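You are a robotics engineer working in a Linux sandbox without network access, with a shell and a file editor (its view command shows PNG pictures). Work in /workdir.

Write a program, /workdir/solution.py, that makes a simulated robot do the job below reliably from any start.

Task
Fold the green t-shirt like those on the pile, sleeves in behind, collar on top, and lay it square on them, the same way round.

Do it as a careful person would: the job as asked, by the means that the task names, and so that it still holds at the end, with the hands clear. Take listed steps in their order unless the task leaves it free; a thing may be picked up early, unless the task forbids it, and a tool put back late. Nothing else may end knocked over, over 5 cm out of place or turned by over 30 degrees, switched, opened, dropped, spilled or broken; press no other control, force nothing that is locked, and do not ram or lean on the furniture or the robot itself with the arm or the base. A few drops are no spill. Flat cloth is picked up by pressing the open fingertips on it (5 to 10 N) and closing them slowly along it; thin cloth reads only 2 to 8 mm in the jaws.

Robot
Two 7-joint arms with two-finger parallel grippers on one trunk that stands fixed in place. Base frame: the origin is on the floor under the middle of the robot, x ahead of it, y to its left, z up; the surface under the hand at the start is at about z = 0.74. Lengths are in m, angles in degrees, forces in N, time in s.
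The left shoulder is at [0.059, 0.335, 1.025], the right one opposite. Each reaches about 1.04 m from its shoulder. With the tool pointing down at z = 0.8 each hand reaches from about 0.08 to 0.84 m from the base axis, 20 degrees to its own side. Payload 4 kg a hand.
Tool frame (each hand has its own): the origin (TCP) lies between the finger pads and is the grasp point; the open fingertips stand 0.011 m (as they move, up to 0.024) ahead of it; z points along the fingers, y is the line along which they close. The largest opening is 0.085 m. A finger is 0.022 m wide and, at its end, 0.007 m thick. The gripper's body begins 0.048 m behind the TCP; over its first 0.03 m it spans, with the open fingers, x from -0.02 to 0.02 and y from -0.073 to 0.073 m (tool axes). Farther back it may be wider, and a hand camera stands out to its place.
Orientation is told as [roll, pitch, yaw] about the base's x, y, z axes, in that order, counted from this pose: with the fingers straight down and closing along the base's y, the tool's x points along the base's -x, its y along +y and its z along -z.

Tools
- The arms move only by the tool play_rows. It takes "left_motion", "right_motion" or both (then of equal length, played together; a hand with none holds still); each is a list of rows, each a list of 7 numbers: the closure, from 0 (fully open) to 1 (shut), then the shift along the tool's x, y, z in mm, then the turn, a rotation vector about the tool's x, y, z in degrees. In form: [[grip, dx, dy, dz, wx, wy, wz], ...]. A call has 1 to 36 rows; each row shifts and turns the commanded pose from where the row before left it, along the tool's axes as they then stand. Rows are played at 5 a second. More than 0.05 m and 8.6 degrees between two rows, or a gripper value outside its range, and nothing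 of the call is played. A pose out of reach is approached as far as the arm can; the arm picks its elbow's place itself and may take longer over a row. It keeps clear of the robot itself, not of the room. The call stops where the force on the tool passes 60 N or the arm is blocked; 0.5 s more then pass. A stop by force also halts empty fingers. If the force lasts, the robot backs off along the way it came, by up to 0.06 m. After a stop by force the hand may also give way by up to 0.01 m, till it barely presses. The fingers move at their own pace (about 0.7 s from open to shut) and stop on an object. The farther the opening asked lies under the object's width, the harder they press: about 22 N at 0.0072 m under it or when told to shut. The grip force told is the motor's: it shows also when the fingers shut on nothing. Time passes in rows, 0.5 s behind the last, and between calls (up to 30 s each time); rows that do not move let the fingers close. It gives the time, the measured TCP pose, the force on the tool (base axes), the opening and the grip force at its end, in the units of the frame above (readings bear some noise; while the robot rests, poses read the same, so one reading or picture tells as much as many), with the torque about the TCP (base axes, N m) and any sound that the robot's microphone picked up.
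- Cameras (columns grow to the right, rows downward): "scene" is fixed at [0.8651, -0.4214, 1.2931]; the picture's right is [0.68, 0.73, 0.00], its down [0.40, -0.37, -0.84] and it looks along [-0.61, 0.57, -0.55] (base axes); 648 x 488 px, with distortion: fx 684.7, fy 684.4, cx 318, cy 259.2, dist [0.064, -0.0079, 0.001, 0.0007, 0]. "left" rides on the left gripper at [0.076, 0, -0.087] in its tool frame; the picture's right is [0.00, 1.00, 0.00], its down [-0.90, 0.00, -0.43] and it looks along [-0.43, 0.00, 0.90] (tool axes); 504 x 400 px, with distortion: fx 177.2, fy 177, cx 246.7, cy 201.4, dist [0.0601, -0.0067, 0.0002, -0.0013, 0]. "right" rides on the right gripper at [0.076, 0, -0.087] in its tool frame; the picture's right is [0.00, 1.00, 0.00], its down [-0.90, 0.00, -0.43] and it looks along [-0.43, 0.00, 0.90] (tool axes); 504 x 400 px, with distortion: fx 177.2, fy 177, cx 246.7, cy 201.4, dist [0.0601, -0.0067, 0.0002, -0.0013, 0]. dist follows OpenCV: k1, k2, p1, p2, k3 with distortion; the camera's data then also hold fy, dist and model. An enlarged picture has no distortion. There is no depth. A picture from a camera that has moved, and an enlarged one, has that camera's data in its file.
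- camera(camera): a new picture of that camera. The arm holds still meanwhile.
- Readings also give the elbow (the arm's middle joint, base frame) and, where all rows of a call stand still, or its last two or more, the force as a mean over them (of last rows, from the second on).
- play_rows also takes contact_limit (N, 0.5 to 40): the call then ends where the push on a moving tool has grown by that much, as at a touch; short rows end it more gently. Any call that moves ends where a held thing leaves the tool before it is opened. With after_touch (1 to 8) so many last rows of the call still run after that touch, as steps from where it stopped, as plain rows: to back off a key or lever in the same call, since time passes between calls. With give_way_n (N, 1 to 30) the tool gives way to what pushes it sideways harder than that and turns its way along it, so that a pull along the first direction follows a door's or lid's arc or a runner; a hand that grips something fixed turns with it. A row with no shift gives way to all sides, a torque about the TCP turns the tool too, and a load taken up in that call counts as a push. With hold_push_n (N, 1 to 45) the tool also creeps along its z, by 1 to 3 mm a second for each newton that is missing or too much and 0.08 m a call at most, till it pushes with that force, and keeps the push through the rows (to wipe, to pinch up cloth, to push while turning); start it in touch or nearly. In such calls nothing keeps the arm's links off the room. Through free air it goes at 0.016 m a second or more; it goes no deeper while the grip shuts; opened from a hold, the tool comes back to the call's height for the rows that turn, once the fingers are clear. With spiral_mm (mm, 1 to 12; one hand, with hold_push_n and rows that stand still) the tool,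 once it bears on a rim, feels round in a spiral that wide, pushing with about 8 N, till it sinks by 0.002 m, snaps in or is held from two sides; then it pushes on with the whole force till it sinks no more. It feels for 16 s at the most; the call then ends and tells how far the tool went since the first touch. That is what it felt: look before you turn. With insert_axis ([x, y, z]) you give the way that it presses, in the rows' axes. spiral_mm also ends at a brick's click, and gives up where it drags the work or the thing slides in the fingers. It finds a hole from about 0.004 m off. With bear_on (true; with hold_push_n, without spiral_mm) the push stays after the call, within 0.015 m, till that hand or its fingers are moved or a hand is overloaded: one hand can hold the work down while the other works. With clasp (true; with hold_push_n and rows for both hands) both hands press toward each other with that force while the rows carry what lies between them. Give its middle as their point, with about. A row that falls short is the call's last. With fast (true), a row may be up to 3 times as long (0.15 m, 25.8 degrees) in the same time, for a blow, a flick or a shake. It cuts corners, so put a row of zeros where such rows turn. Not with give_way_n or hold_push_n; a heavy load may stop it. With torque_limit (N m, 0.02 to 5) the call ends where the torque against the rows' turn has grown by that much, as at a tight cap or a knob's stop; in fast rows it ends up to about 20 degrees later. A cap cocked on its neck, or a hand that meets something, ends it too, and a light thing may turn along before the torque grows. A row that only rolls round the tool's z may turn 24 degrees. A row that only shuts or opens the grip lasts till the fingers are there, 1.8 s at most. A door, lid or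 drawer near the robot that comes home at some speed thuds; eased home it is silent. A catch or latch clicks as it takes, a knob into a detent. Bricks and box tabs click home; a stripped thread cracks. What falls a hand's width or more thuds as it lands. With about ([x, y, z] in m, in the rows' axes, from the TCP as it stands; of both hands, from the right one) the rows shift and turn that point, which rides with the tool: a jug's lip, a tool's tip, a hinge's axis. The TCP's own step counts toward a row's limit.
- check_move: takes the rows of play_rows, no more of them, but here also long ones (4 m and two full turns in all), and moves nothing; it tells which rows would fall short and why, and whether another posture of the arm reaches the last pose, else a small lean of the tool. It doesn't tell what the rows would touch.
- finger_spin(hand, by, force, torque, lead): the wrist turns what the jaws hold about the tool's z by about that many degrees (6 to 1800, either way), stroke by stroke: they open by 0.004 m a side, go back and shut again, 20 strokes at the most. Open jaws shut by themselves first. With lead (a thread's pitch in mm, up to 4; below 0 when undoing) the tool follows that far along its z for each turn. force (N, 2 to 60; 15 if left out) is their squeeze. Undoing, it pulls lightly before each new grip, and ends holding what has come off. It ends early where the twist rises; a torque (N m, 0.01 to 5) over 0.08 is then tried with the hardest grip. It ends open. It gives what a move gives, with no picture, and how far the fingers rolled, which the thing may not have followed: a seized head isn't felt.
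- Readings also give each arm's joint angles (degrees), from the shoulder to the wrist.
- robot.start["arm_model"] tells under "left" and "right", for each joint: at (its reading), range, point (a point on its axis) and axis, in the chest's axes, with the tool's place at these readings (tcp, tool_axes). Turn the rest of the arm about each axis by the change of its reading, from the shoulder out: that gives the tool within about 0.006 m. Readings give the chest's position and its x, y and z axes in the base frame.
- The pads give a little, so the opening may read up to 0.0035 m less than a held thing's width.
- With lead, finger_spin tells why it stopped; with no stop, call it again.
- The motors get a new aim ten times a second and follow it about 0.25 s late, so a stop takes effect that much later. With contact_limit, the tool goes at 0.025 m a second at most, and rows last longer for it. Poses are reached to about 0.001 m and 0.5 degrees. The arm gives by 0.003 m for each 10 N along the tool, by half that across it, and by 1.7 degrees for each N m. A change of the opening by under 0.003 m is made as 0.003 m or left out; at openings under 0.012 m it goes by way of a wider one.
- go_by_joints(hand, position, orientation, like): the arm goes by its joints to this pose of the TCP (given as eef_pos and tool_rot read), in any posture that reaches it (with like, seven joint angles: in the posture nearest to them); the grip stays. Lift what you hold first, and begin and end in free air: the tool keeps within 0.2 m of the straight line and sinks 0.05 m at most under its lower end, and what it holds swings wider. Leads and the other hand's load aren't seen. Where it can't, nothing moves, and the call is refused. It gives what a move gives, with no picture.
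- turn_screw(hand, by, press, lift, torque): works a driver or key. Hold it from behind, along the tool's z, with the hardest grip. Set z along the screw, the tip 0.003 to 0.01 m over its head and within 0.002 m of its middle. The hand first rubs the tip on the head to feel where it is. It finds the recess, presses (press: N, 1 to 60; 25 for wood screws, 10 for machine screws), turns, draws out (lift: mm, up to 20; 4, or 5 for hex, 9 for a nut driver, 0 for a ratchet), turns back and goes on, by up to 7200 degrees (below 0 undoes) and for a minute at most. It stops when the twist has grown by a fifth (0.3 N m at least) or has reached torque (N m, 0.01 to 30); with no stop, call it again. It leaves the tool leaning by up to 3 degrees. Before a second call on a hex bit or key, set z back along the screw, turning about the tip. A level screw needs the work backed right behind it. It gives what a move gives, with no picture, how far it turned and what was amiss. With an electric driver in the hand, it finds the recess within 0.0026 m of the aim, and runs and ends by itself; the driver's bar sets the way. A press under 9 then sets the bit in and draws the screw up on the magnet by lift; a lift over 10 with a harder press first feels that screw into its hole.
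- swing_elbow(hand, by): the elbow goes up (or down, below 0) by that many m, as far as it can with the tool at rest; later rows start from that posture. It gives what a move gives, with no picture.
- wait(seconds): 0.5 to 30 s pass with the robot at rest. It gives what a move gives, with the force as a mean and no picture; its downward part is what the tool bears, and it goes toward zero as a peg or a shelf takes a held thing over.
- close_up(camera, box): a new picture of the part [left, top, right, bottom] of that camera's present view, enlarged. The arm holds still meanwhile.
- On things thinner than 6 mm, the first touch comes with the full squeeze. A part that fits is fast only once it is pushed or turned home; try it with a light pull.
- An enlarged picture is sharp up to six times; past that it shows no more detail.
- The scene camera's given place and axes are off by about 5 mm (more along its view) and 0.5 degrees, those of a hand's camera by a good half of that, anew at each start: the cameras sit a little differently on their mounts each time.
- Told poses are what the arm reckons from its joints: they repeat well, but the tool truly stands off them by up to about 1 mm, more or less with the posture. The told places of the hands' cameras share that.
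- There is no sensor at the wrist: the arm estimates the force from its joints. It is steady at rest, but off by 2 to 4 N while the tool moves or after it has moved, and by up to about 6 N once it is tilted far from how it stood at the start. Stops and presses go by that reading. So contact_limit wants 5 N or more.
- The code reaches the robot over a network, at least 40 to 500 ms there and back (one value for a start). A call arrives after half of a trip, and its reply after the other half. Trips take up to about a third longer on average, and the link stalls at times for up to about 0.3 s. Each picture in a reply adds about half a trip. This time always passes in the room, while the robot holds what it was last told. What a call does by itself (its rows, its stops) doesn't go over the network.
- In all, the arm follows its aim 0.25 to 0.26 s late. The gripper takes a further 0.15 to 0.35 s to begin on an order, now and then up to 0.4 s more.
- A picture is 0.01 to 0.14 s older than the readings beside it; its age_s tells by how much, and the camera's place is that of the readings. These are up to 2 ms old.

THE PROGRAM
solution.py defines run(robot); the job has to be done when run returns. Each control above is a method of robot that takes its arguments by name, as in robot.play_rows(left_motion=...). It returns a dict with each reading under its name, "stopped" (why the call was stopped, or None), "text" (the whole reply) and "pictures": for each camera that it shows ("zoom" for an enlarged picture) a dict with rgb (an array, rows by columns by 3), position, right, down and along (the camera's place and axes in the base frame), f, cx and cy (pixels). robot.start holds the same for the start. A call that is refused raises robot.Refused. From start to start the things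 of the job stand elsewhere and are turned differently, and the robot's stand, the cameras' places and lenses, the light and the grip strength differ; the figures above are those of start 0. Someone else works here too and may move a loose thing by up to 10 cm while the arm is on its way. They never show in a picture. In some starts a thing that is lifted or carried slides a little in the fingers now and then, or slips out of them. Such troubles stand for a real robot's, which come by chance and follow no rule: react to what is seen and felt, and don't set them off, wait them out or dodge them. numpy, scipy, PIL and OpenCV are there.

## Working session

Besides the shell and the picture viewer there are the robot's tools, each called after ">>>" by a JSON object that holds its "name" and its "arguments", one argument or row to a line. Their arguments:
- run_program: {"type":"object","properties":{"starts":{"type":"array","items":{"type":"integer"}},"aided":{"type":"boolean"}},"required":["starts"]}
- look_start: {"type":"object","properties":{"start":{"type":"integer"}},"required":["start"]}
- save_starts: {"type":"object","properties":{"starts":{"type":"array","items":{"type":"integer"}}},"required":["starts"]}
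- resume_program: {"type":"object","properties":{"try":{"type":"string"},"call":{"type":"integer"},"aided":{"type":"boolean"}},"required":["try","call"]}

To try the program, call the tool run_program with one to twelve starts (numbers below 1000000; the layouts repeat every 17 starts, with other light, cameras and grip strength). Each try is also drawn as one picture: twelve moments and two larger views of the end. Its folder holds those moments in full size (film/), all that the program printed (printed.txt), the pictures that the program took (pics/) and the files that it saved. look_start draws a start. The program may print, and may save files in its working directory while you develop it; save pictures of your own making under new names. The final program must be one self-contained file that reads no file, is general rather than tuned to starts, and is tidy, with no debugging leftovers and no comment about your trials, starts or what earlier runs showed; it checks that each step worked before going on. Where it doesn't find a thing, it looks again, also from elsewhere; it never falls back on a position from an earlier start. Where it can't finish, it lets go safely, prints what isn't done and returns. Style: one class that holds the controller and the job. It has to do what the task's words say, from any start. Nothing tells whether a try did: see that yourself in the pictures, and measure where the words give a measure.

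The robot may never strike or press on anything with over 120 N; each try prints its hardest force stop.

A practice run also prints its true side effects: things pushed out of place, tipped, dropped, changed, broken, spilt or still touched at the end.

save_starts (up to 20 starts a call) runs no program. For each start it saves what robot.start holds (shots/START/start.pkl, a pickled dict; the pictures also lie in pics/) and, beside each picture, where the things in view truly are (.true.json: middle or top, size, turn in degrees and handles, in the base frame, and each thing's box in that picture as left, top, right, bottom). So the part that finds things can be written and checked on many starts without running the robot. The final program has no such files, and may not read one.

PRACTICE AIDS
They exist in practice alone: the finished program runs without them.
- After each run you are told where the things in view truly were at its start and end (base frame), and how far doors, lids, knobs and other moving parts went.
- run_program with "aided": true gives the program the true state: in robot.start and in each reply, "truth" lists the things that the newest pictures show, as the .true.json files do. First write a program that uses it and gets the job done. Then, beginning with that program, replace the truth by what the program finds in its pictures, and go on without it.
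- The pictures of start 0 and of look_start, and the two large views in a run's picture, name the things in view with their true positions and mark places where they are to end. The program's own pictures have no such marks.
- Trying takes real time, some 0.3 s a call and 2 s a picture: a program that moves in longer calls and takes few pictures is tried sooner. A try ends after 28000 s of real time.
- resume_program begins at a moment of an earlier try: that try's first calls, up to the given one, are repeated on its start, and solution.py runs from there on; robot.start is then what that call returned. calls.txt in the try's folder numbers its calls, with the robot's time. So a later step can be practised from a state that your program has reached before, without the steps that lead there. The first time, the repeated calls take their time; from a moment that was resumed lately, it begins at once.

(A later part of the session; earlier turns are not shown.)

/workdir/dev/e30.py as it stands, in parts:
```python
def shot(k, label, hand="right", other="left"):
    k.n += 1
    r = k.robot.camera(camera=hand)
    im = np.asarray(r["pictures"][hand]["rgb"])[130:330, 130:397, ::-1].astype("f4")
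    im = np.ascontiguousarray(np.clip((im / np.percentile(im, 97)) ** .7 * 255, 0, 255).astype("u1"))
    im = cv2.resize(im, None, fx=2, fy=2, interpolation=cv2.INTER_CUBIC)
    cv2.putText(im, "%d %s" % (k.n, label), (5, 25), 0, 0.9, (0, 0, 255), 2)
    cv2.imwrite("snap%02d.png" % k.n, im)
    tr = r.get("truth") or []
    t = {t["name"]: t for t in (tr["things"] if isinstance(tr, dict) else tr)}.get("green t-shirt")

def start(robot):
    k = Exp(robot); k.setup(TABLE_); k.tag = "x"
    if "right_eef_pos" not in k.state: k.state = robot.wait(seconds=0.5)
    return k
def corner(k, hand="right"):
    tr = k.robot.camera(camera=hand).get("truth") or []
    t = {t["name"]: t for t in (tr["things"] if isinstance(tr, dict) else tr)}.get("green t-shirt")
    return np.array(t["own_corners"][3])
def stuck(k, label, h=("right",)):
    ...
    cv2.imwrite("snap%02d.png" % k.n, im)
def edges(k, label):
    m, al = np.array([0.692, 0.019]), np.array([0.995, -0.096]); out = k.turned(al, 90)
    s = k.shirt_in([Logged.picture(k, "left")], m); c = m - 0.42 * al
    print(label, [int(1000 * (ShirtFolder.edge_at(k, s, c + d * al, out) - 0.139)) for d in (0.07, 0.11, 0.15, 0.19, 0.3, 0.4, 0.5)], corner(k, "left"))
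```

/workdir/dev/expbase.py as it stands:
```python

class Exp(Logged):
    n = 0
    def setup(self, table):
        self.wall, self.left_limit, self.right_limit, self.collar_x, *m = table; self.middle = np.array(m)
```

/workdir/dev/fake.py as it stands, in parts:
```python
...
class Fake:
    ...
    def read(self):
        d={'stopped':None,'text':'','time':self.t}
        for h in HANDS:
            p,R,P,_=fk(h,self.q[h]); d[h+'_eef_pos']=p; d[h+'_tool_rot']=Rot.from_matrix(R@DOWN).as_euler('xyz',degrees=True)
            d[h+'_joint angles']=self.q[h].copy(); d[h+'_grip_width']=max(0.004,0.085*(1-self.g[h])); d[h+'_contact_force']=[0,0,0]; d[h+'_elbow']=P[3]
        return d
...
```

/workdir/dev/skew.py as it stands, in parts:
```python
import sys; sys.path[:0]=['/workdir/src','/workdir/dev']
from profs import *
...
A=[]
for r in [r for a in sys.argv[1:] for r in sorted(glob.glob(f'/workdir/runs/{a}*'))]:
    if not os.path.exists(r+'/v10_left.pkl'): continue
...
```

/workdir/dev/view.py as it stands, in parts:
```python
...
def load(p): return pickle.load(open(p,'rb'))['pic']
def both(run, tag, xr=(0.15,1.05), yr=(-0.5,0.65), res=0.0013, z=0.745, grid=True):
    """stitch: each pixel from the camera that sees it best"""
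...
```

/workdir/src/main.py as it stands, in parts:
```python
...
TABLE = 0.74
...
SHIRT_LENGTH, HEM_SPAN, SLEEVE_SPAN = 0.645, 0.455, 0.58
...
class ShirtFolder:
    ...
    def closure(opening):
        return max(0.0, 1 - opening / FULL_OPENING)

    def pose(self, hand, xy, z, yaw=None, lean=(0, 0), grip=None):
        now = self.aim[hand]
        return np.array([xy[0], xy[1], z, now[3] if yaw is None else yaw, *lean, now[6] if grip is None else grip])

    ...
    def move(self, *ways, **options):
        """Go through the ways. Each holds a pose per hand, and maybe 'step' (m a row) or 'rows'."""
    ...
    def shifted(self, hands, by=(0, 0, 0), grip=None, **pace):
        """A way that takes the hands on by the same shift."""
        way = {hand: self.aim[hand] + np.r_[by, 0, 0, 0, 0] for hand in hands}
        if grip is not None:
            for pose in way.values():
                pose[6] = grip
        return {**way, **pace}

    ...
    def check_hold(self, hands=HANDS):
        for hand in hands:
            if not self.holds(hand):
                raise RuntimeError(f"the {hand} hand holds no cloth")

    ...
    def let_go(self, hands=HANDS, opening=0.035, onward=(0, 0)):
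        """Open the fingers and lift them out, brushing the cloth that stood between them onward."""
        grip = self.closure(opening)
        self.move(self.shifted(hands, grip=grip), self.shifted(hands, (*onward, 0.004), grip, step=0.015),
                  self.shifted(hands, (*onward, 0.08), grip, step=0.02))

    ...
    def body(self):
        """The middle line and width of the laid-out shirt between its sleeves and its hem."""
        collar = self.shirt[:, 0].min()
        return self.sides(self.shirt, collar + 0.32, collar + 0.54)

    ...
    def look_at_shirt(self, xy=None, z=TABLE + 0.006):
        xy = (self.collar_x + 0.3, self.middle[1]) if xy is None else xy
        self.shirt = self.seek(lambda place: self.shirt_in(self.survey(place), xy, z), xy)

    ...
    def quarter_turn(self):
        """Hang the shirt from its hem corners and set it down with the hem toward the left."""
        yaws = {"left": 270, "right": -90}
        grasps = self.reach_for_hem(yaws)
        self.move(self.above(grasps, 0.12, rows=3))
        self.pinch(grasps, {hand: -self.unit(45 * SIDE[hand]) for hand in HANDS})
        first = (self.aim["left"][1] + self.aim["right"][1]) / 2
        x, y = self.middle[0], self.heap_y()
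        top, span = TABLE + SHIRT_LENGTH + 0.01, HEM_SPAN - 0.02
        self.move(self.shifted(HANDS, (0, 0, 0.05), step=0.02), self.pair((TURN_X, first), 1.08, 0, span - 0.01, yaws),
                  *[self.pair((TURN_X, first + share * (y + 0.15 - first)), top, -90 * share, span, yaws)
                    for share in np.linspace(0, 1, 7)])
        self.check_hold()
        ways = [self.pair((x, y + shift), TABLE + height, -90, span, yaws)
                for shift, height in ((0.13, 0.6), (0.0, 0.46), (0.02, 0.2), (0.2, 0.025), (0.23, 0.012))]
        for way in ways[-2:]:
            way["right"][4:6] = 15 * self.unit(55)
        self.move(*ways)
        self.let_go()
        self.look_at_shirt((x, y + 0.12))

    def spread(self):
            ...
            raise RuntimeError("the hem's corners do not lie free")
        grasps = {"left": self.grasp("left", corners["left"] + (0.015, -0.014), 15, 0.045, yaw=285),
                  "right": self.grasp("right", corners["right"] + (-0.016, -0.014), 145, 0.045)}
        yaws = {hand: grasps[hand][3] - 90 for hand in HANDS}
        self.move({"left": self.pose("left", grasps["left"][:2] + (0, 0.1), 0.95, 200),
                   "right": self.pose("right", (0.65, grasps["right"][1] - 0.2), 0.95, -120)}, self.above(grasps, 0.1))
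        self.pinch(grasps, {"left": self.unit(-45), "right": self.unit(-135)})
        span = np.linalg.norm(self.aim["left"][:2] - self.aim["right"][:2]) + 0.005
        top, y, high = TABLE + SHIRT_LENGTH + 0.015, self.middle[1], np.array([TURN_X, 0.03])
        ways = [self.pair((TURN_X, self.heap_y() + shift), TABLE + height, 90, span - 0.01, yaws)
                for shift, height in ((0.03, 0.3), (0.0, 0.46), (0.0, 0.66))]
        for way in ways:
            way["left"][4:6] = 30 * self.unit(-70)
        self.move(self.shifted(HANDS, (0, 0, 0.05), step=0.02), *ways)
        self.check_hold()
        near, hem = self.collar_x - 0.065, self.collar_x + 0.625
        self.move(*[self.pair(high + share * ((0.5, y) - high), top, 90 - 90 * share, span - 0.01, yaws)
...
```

```bash
cd /workdir && cat > dev/flap.py <<'E'
"""flap.py RUN_startN.. : rows: before (stitched), with grasp and release places; after"""
import sys,re; sys.path.insert(0,'/workdir/dev')
from view import *
side=sys.argv[1]; ims=[]
for r in sys.argv[2:]:
    L=open(f'/workdir/runs/{r}/log.txt').read().split('\n')
    idx=[i for i,l in enumerate(L) if l.startswith('turn_flap')][0 if side=='left' else 1]
    j=2 if side=='left' else 1
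    P=lambda i:np.array(re.search(r'\[([^\]]*)\]',L[i+j]).group(1).split(),float)
    g=P(idx-3); e=P(idx); lg=[i for i,l in enumerate(L) if l.startswith('let_go') and i>idx][1]; f=P(lg)
    y=(g[1]+e[1])/2; res=.0012; xr=(0.23,0.62); yr=(y-.23,y+.23); col=[]
    for t in (('v4','v5') if side=='left' else ('v5','v6')):
        im=both(r,t,xr=xr,yr=yr,res=res,z=.748,grid=False)
        for p,c in ((g,(0,0,255)),(e,(255,0,0)),(f,(0,255,255))): cv2.circle(im,(int((yr[1]-p[1])/res),int((xr[1]-p[0])/res)),3,c,-1)
        col.append(im[:324,:382])
    ims.append(np.vstack(col))
while len(ims)%4: ims.append(ims[0]*0)
cv2.imwrite('/workdir/pics/z.png',np.vstack([np.hstack(ims[i:i+4]) for i in range(0,len(ims),4)]))
E
python3 dev/flap.py right 039_start129 039_start133 039_start134 037_start116 039_start118 039_start125 039_start127 039_start132
```

```text
(no output)
```

View /workdir/pics/z.png

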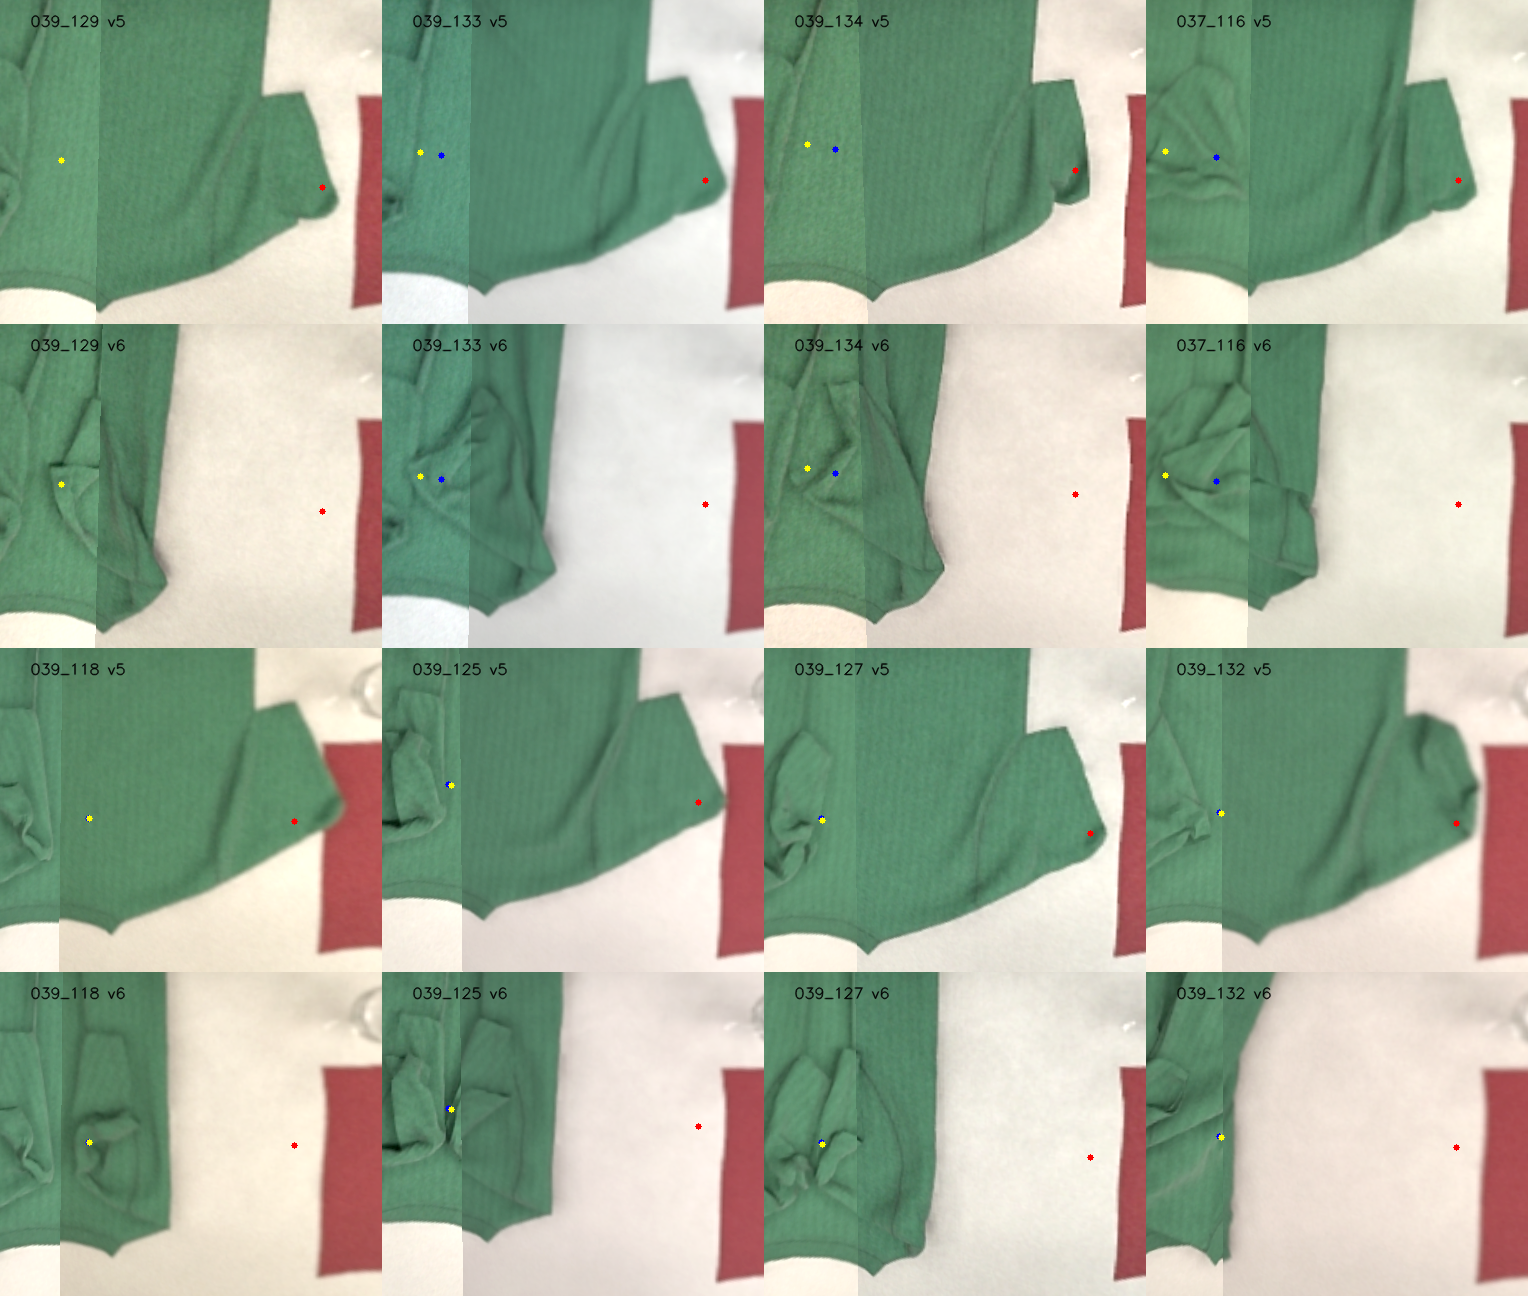

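```bash
cd /workdir && cat > dev/heapc.py <<'E'
import sys,re,glob,os; sys.path[:0]=['/workdir/dev','/workdir/src']
from view import *
ims=[]
for r in [os.path.basename(r) for a in sys.argv[1:] for r in sorted(glob.glob(f'/workdir/runs/{a}*'))]:
    L=open(f'/workdir/runs/{r}/log.txt').read().split('\n')
    idx=[i for i,l in enumerate(L) if l.startswith('spread')][0]
    pi=[i for i,l in enumerate(L) if l.startswith('pinch') and i>idx][:2]
    off=[l for l in L if l.startswith('snap')][3].split('| neck')[1].split('l')[1].split('z')[0]
    tr=pickle.load(open(f'/workdir/runs/{r}/v3_left.pkl','rb'))['truth']; tr=tr['things'] if isinstance(tr,dict) else tr
    t=next(t for t in tr if t['name']=='green t-shirt'); col=[]; s=''
    for j,cl in ((2,145),(1,15)):
        g=np.array(re.search(r'\[([^\]]*)\]',L[pi[0]+j]).group(1).split(),float); w=re.search(r'w(\S+)',L[pi[1]+j]).group(1)
        res=.0006; xr=(g[0]-.07,g[0]+.07); yr=(g[1]-.09,g[1]+.066)
        im=both(r,'v3',xr=xr,yr=yr,res=res,z=.748,grid=False); px=lambda p:(int((yr[1]-p[1])/res),int((xr[1]-p[0])/res))
        u=np.array([np.cos(np.radians(cl)),np.sin(np.radians(cl))]); n=np.array([-u[1],u[0]])
        for sg in (1,-1): cv2.line(im,px(g[:2]+sg*u*.0225+n*.011),px(g[:2]+sg*u*.0225-n*.011),(255,0,0),2)
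        c=min(t['own_corners'][:2],key=lambda c:np.hypot(c[0]-g[0],c[1]-g[1])); cv2.circle(im,px(c),3,(0,0,255),-1)
        cv2.putText(im,f'w{w} off{off}',(5,225),0,.55,(0,0,255),1,cv2.LINE_AA); col.append(im[:232,:259]); s+=' c%+3d%+3d w%s'%(*(1000*(np.array(c[:2])-g[:2])),w)
    print(r,off,s); ims.append(np.vstack(col))
while len(ims)%6: ims.append(ims[0]*0)
cv2.imwrite('/workdir/pics/z.png',np.vstack([np.hstack(ims[i:i+6]) for i in range(0,len(ims),6)]))
E
python3 dev/heapc.py 039
```

```text
039_start118  +20   c+11 -1 w0.0068 c-13-15 w0.0028
039_start119  +11   c+17 -4 w0.0041 c-21-19 w0.0065
039_start120  +22   c+13 -6 w0.0040 c-21-15 w0.0060
039_start121  +21   c+16-15 w0.0030 c-20 -9 w0.0067
039_start125  +27   c+14 -1 w0.0046 c-11+20 w0.0065
039_start126  -27   c+13-24 w0.0048 c-11 +8 w0.0048
039_start127  +58   c+16-17 w0.0029 c-23-34 w0.0072
039_start129  +59   c+10-13 w0.0040 c-20-23 w0.0036
039_start131  +49   c+15-11 w0.0059 c-12 -2 w0.0035
039_start132  +11   c+11 -7 w0.0057 c-12 -5 w0.0057
039_start133  +44   c+21-11 w0.0041 c-23-20 w0.0060
039_start134  +40   c+10-17 w0.0032 c-20-31 w0.0035
```

View /workdir/pics/z.png

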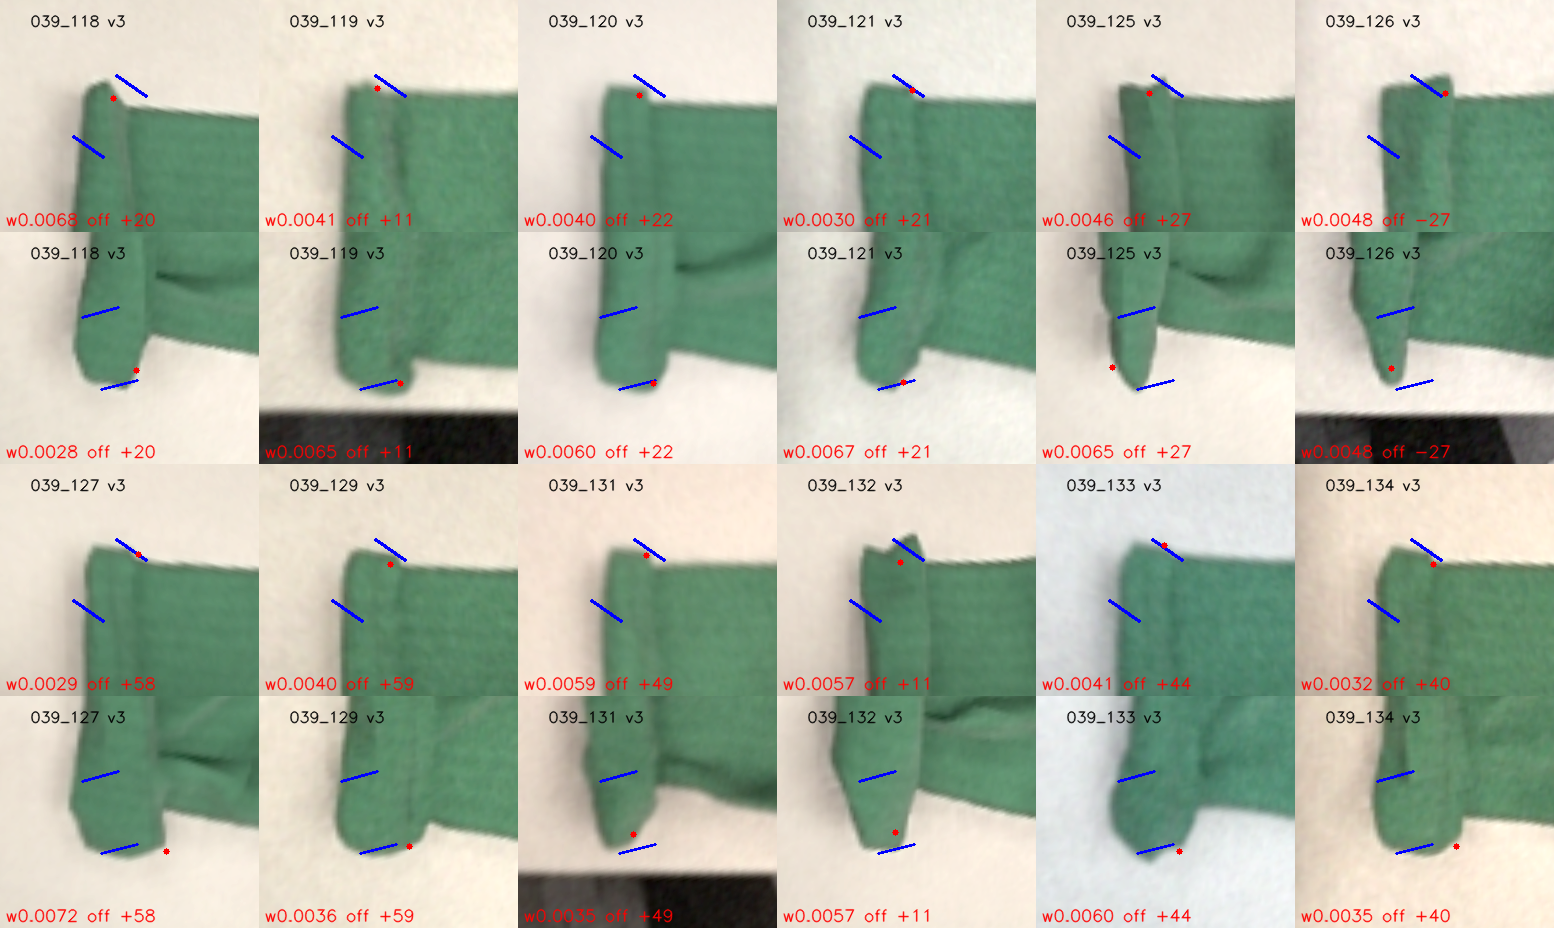

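```bash
cd /workdir && python3 dev/flap.py left 039_start129 039_start133 039_start134 037_start112 039_start118 039_start125 039_start127 039_start131
```

```text
(no output)
```

View /workdir/pics/z.png

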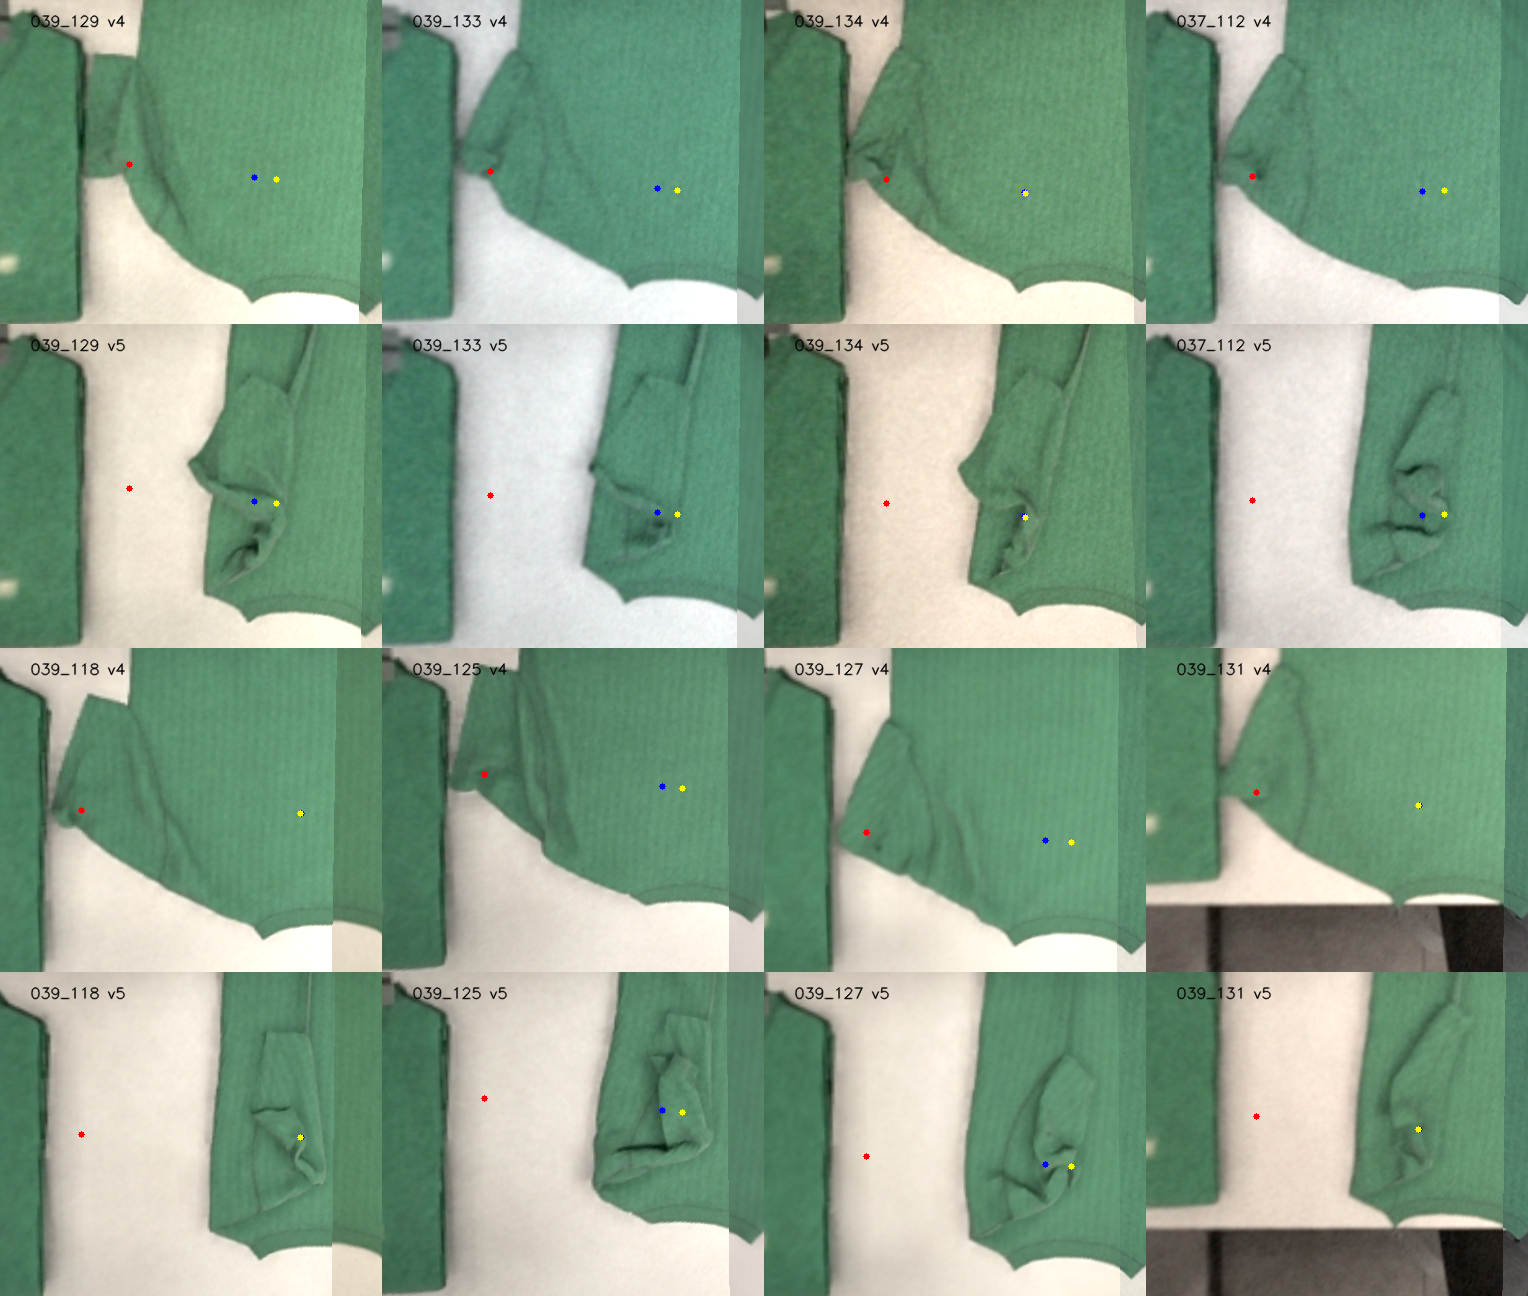

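```bash
cd /workdir && python3 - <<'E'
s=open('/workdir/src/main.py').read()
a=s.index("        top, y, high = TABLE + SHIRT_LENGTH + 0.015"); b=s.index("        self.check_hold()\n        self.let_go()\n        self.look_at_shirt()\n        if abs(self.body()")
print(s[a:b])
E
grep -n "" runs/039_start132/calls.txt | sed -n 72,90p; grep -h "== table" runs/039_start132/log.txt; grep -n "" runs/039_start126/calls.txt | sed -n 40,62p; grep -E "^(turn_flap|let_go)" runs/039_start126/log.txt
```

```text
        top, y, high = TABLE + SHIRT_LENGTH + 0.015, self.middle[1], np.array([TURN_X, 0.03])
        ways = [self.pair((TURN_X, self.heap_y() + shift), TABLE + height, 90, span - 0.01, yaws)
                for shift, height in ((0.03, 0.3), (0.0, 0.46), (0.0, 0.66))]
        for way in ways:
            way["left"][4:6] = 30 * self.unit(-70)
        self.move(self.shifted(HANDS, (0, 0, 0.05), step=0.02), *ways)
        self.check_hold()
        near, hem = self.collar_x - 0.065, self.collar_x + 0.625
        self.move(*[self.pair(high + share * ((0.5, y) - high), top, 90 - 90 * share, span - 0.01, yaws)
                    for share in np.linspace(0, 1, 7)],
                  self.pair((near + 0.05, y), top, 0, span, yaws, step=0.035),
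                  self.pair((near, y), top, 0, span, yaws, rows=4))
        self.check_hold()
        self.move(*[self.pair((x, y), TABLE + height, 0, span, yaws) for x, height in
                    ((near + 0.03, 0.595), (hem - 0.31, 0.3), (hem - 0.045, 0.04), (hem, 0.015))])

72:72 180.2 s play_rows
73:73 184.2 s go_by_joints
74:74 184.4 s camera
75:75 186.6 s play_rows
76:76 186.8 s camera
77:77 188.7 s play_rows
78:78 193.0 s play_rows
79:79 196.8 s go_by_joints
80:80 197.0 s camera
81:81 197.4 s camera
82:82 200.6 s play_rows
83:83 202.1 s play_rows
84:84 204.7 s play_rows
85:85 209.1 s play_rows
86:86 211.1 s play_rows
87:87 211.3 s camera
88:88 211.7 s camera
89:89 214.4 s play_rows
90:90 214.6 s camera
  == table [0.944, 0.342, -0.31, 0.265, 0.53, 0.001]
40:40 94.3 s play_rows
41:41 96.5 s play_rows
42:42 96.6 s camera
43:43 96.7 s camera
44:44 100.7 s play_rows
45:45 105.9 s go_by_joints
46:46 109.2 s go_by_joints
47:47 111.9 s play_rows
48:48 113.2 s play_rows
49:49 115.0 s play_rows
50:50 119.8 s play_rows
51:51 121.6 s play_rows
52:52 121.6 s camera
53:53 123.9 s play_rows
54:54 126.9 s play_rows
55:55 130.8 s go_by_joints
56:56 130.8 s camera
57:57 132.3 s play_rows
58:58 133.1 s play_rows
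59:59 133.2 s camera
60:60 135.1 s play_rows
61:61 135.2 s camera
62:62 136.6 s play_rows
let_go t=38.7 real=317  
let_go t=82.9 real=699  
turn_flap t=119.8 real=914  
let_go t=121.6 real=943  
let_go t=135.1 real=1138  
turn_flap t=168.3 real=1273  
let_go t=170.2 real=1299  
let_go t=183.7 real=1473  
turn_flap t=205.5 real=1637  
let_go t=207.3 real=1675  
let_go t=242.6 real=2112  
```

```bash
cd /workdir && cat dev/snaps.py; python3 - <<'E'
s=open('/workdir/dev/e30.py').read()
open('/workdir/dev/elib.py','w').write(s[:s.index('def edges(k, label)')])
E
cat > dev/mkexp.sh <<'E'
#!/bin/bash
# mkexp.sh RUN exp.py
cd /workdir; (cat src/main.py dev/log.py dev/expbase.py dev/elib.py; echo "TABLE_ = $(grep -h '== table' runs/$1/log.txt | tail -1 | sed 's/.*table//')"; cat dev/$2) > solution.py; python3 -c "import ast;ast.parse(open('solution.py').read())"
E
cat > dev/e41.py <<'E'
def run(robot):
    k = start(robot); h = ["left"]
    def look(t):
        side(k, t, "right", "left", 30); side(k, t, "scene", "left", 70); shot(k, t, "left")
    look("held")
    k.move(k.shifted(h, grip=k.closure(0.03))); look("30")
    k.move(k.shifted(h, grip=0.0)); look("85")
    k.move(k.shifted(h, (0, 0, 0.05), step=0.015)); look("up")
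E
dev/mkexp.sh 039_start132 e41.py
```

```text
import sys,glob,cv2,numpy as np
fs=sorted(glob.glob(f'/workdir/runs/{sys.argv[1]}*/snap*.png')); cols=int(sys.argv[2]) if len(sys.argv)>2 else 5
if len(sys.argv)>3: fs=[fs[int(i)-1] for i in sys.argv[3:]]
W=1560//cols; ims=[cv2.resize(cv2.imread(f),(W,W*3//4),interpolation=cv2.INTER_AREA) for f in fs]
while len(ims)%cols: ims.append(ims[0]*0)
cv2.imwrite('/workdir/pics/t.png',np.vstack([np.hstack(ims[i:i+cols]) for i in range(0,len(ims),cols)]))
```

>>> {"name": "resume_program", "arguments": {
  "try": "039_start132",
  "call": 73,
  "aided": true
}}

```text
start 132: the program crashed; ended at 187 s after 4 calls; force stops 0; side effects: crew shirt is still touched; picture: runs/040_start132/film.png
truly, at the start (base frame, m): green t-shirt middle [0.404, 0.051, 0.753], its own corners (two of the hem, then the upper outer ends) [[0.599, -0.174, 0.742], [0.599, 0.246, 0.741], [0.279, 0.305, 0.752], [0.294, -0.182, 0.776]], the middle of its top edge [0.267, 0.061, 0.743], 45% lying open; small martini glass middle [0.567, -0.345, 0.796], turned 90.0 degrees; folded green t-shirt middle [0.424, 0.476, 0.769], turned -89.0 degrees; folded green t-shirt middle [0.441, 0.481, 0.749], turned -91.0 degrees; carafe stopper middle [0.56, -0.418, 0.758], turned 90.0 degrees; small holder middle [0.56, -0.446, 0.746], turned -90.0 degrees; atomiser cap middle [0.56, -0.472, 0.764], turned 90.0 degrees; napkin middle [0.378, -0.445, 0.74], its own corners [[0.245, -0.309, 0.741], [0.241, -0.569, 0.742], [0.504, -0.576, 0.741], [0.508, -0.316, 0.741]], 100% lying open
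truly, at the end (base frame, m): green t-shirt middle [0.591, 0.014, 0.749], its own corners (two of the hem, then the upper outer ends) [[0.847, -0.004, 0.759], [0.906, -0.018, 0.747], [0.446, -0.012, 0.754], [0.384, 0.05, 0.751]], the middle of its top edge [0.291, 0.024, 0.742], 48% lying open; small martini glass middle [0.567, -0.345, 0.796], turned 90.0 degrees
Traceback (most recent call last):
  File "solution.py", line 888, in run
    look("held")
    ~~~~^^^^^^^^
  File "solution.py", line 887, in look
    side(k, t, "right", "left", 30); side(k, t, "scene", "left", 70); shot(k, t, "left")
                                     ~~~~^^^^^^^^^^^^^^^^^^^^^^^^^^^
  File "solution.py", line 879, in side
    im = np.asarray(k.robot.close_up(camera=cam, box=[int(u - half * 4 / 3), int(v - half), int(u + half * 4 / 3), int(v + half)])["pictures"]["zoom"]["rgb"])[..., ::-1].astype("f4")
                    ~~~~~~~~~~~~~~~~^^^^^^^^^^^^^^^^^^^^^^^^^^^^^^^^^^^^^^^^^^^^^^^^^^^^^^^^^^^^^^^^^^^^^^^^^^^^^^^^^^^^^^^^^^^^^^
Refused: 490 is not a number from 0 to 488
```

```bash
cd /workdir && sed -i 's/side(k, t, "scene", "left", 70)/side(k, t, "scene", "left", 50)/' dev/e41.py && sed -i 's/    im = np.asarray(k.robot.close_up/    H, W = p["rgb"].shape[:2]; u, v = np.clip(u, half * 4 \/ 3 + 1, W - half * 4 \/ 3 - 1), np.clip(v, half + 1, H - half - 1)\n&/' dev/elib.py && dev/mkexp.sh 039_start132 e41.py
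```

```text
(no output)
```

>>> {"name": "resume_program", "arguments": {
  "try": "039_start132",
  "call": 73
}}

```text
start 132: the program ran to its end; ended at 198 s after 23 calls; force stops 0; side effects: none; picture: runs/041_start132/film.png
truly, at the start (base frame, m): green t-shirt middle [0.404, 0.051, 0.753], its own corners (two of the hem, then the upper outer ends) [[0.599, -0.174, 0.742], [0.599, 0.246, 0.741], [0.279, 0.305, 0.752], [0.294, -0.182, 0.776]], the middle of its top edge [0.267, 0.061, 0.743], 45% lying open; small martini glass middle [0.567, -0.345, 0.796], turned 90.0 degrees; folded green t-shirt middle [0.424, 0.476, 0.769], turned -89.0 degrees; folded green t-shirt middle [0.441, 0.481, 0.749], turned -91.0 degrees; carafe stopper middle [0.56, -0.418, 0.758], turned 90.0 degrees; small holder middle [0.56, -0.446, 0.746], turned -90.0 degrees; atomiser cap middle [0.56, -0.472, 0.764], turned 90.0 degrees; napkin middle [0.378, -0.445, 0.74], its own corners [[0.245, -0.309, 0.741], [0.241, -0.569, 0.742], [0.504, -0.576, 0.741], [0.508, -0.316, 0.741]], 100% lying open
truly, at the end (base frame, m): green t-shirt middle [0.591, 0.013, 0.749], its own corners (two of the hem, then the upper outer ends) [[0.847, -0.004, 0.758], [0.906, -0.018, 0.747], [0.459, -0.028, 0.763], [0.378, 0.059, 0.747]], the middle of its top edge [0.291, 0.024, 0.742], 48% lying open; small martini glass middle [0.567, -0.345, 0.796], turned 90.0 degrees
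```

```bash
cd /workdir; python3 dev/snaps.py 041 4 1 4 7 10 2 5 8 11 3 6 9 12
```

```text
(no output)
```

View /workdir/pics/t.png

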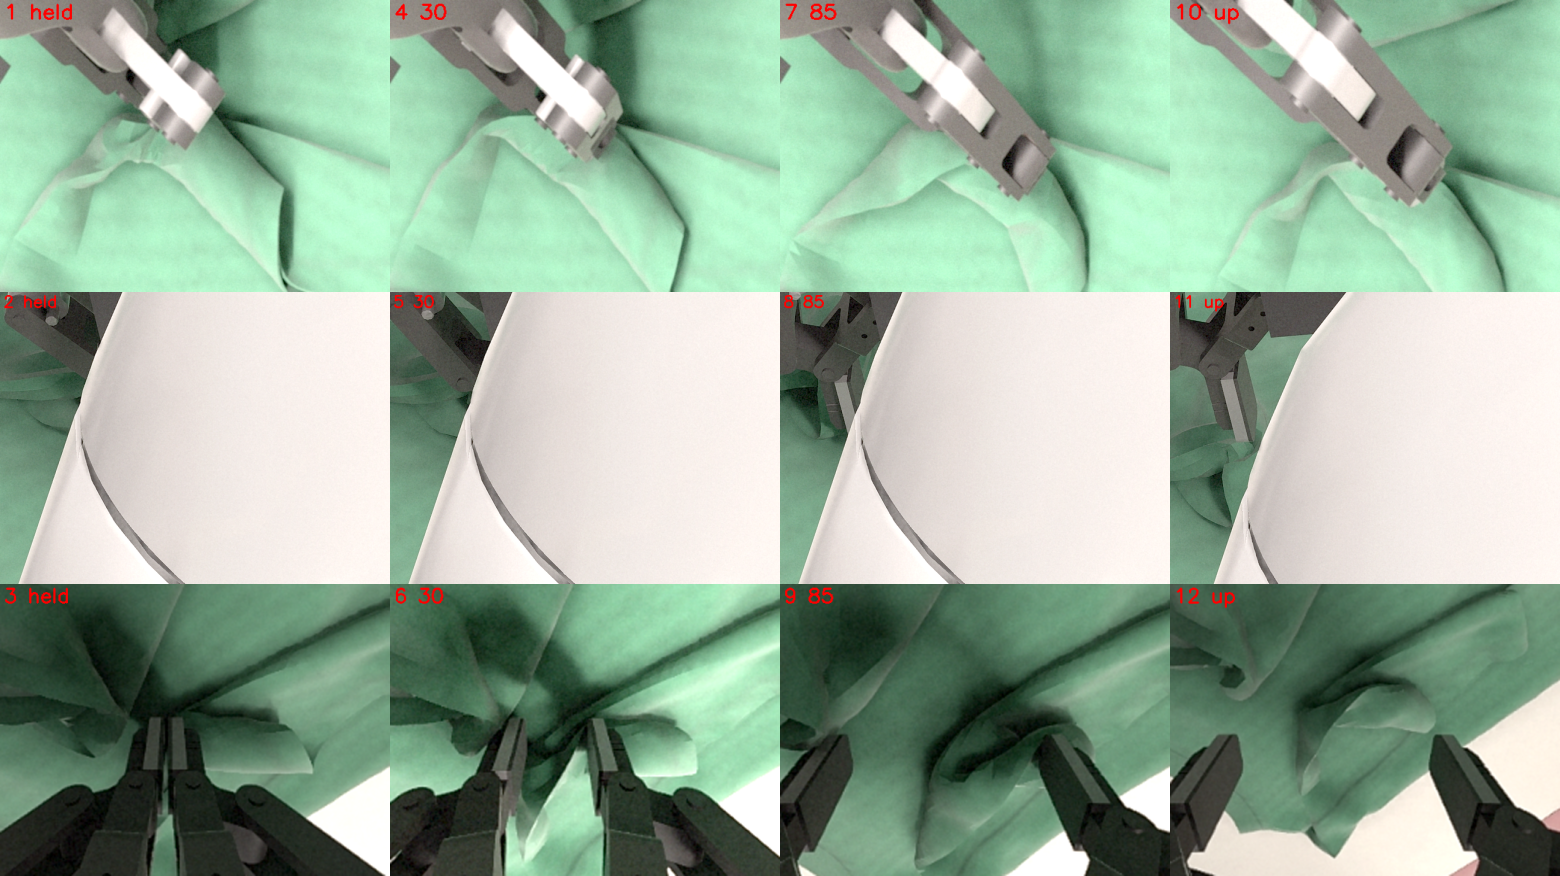

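```bash
cd /workdir && cat > dev/e41.py <<'E'
def run(robot):
    k = start(robot); h = ["left"]
    k.move({"right": k.pose("right", (0.45, -0.33), 0.86, -90, (0, 45))})
    def look(t):
        side(k, t, "right", "left", 45); shot(k, t, "left")
    look("snag")
    k.move(k.shifted(h, grip=k.closure(0.04))); look("40")
    k.move(k.shifted(h, (0, -0.03, -0.03))); look("slack")
    k.move(k.shifted(h, (0, 0, 0.04))); look("up")
E
dev/mkexp.sh 039_start132 e41.py
```

```text
(no output)
```

>>> {"name": "resume_program", "arguments": {
  "try": "039_start132",
  "call": 75
}}

```text
start 132: the program ran to its end; ended at 198 s after 16 calls; force stops 0; side effects: none; picture: runs/042_start132/film.png
truly, at the start (base frame, m): green t-shirt middle [0.404, 0.051, 0.753], its own corners (two of the hem, then the upper outer ends) [[0.599, -0.174, 0.742], [0.599, 0.246, 0.741], [0.279, 0.305, 0.752], [0.294, -0.182, 0.776]], the middle of its top edge [0.267, 0.061, 0.743], 45% lying open; small martini glass middle [0.567, -0.345, 0.796], turned 90.0 degrees; folded green t-shirt middle [0.424, 0.476, 0.769], turned -89.0 degrees; folded green t-shirt middle [0.441, 0.481, 0.749], turned -91.0 degrees; carafe stopper middle [0.56, -0.418, 0.758], turned 90.0 degrees; small holder middle [0.56, -0.446, 0.746], turned -90.0 degrees; atomiser cap middle [0.56, -0.472, 0.764], turned 90.0 degrees; napkin middle [0.378, -0.445, 0.74], its own corners [[0.245, -0.309, 0.741], [0.241, -0.569, 0.742], [0.504, -0.576, 0.741], [0.508, -0.316, 0.741]], 100% lying open
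truly, at the end (base frame, m): green t-shirt middle [0.591, 0.013, 0.749], its own corners (two of the hem, then the upper outer ends) [[0.847, -0.004, 0.759], [0.906, -0.018, 0.747], [0.45, -0.017, 0.761], [0.383, 0.05, 0.746]], the middle of its top edge [0.291, 0.024, 0.742], 48% lying open; small martini glass middle [0.567, -0.345, 0.796], turned 90.0 degrees; carafe stopper middle [0.56, -0.418, 0.758], turned 90.0 degrees; napkin middle [0.378, -0.445, 0.74], its own corners [[0.245, -0.309, 0.741], [0.241, -0.569, 0.742], [0.504, -0.576, 0.741], [0.508, -0.316, 0.741]], 100% lying open; small holder middle [0.56, -0.446, 0.746], turned -90.0 degrees; atomiser cap middle [0.56, -0.472, 0.764], turned 90.0 degrees; copper cup middle [0.567, -0.546, 0.761], turned 90.0 degrees
```

```bash
cd /workdir; python3 dev/snaps.py 042 4 1 3 5 7 2 4 6 8
```

```text
(no output)
```

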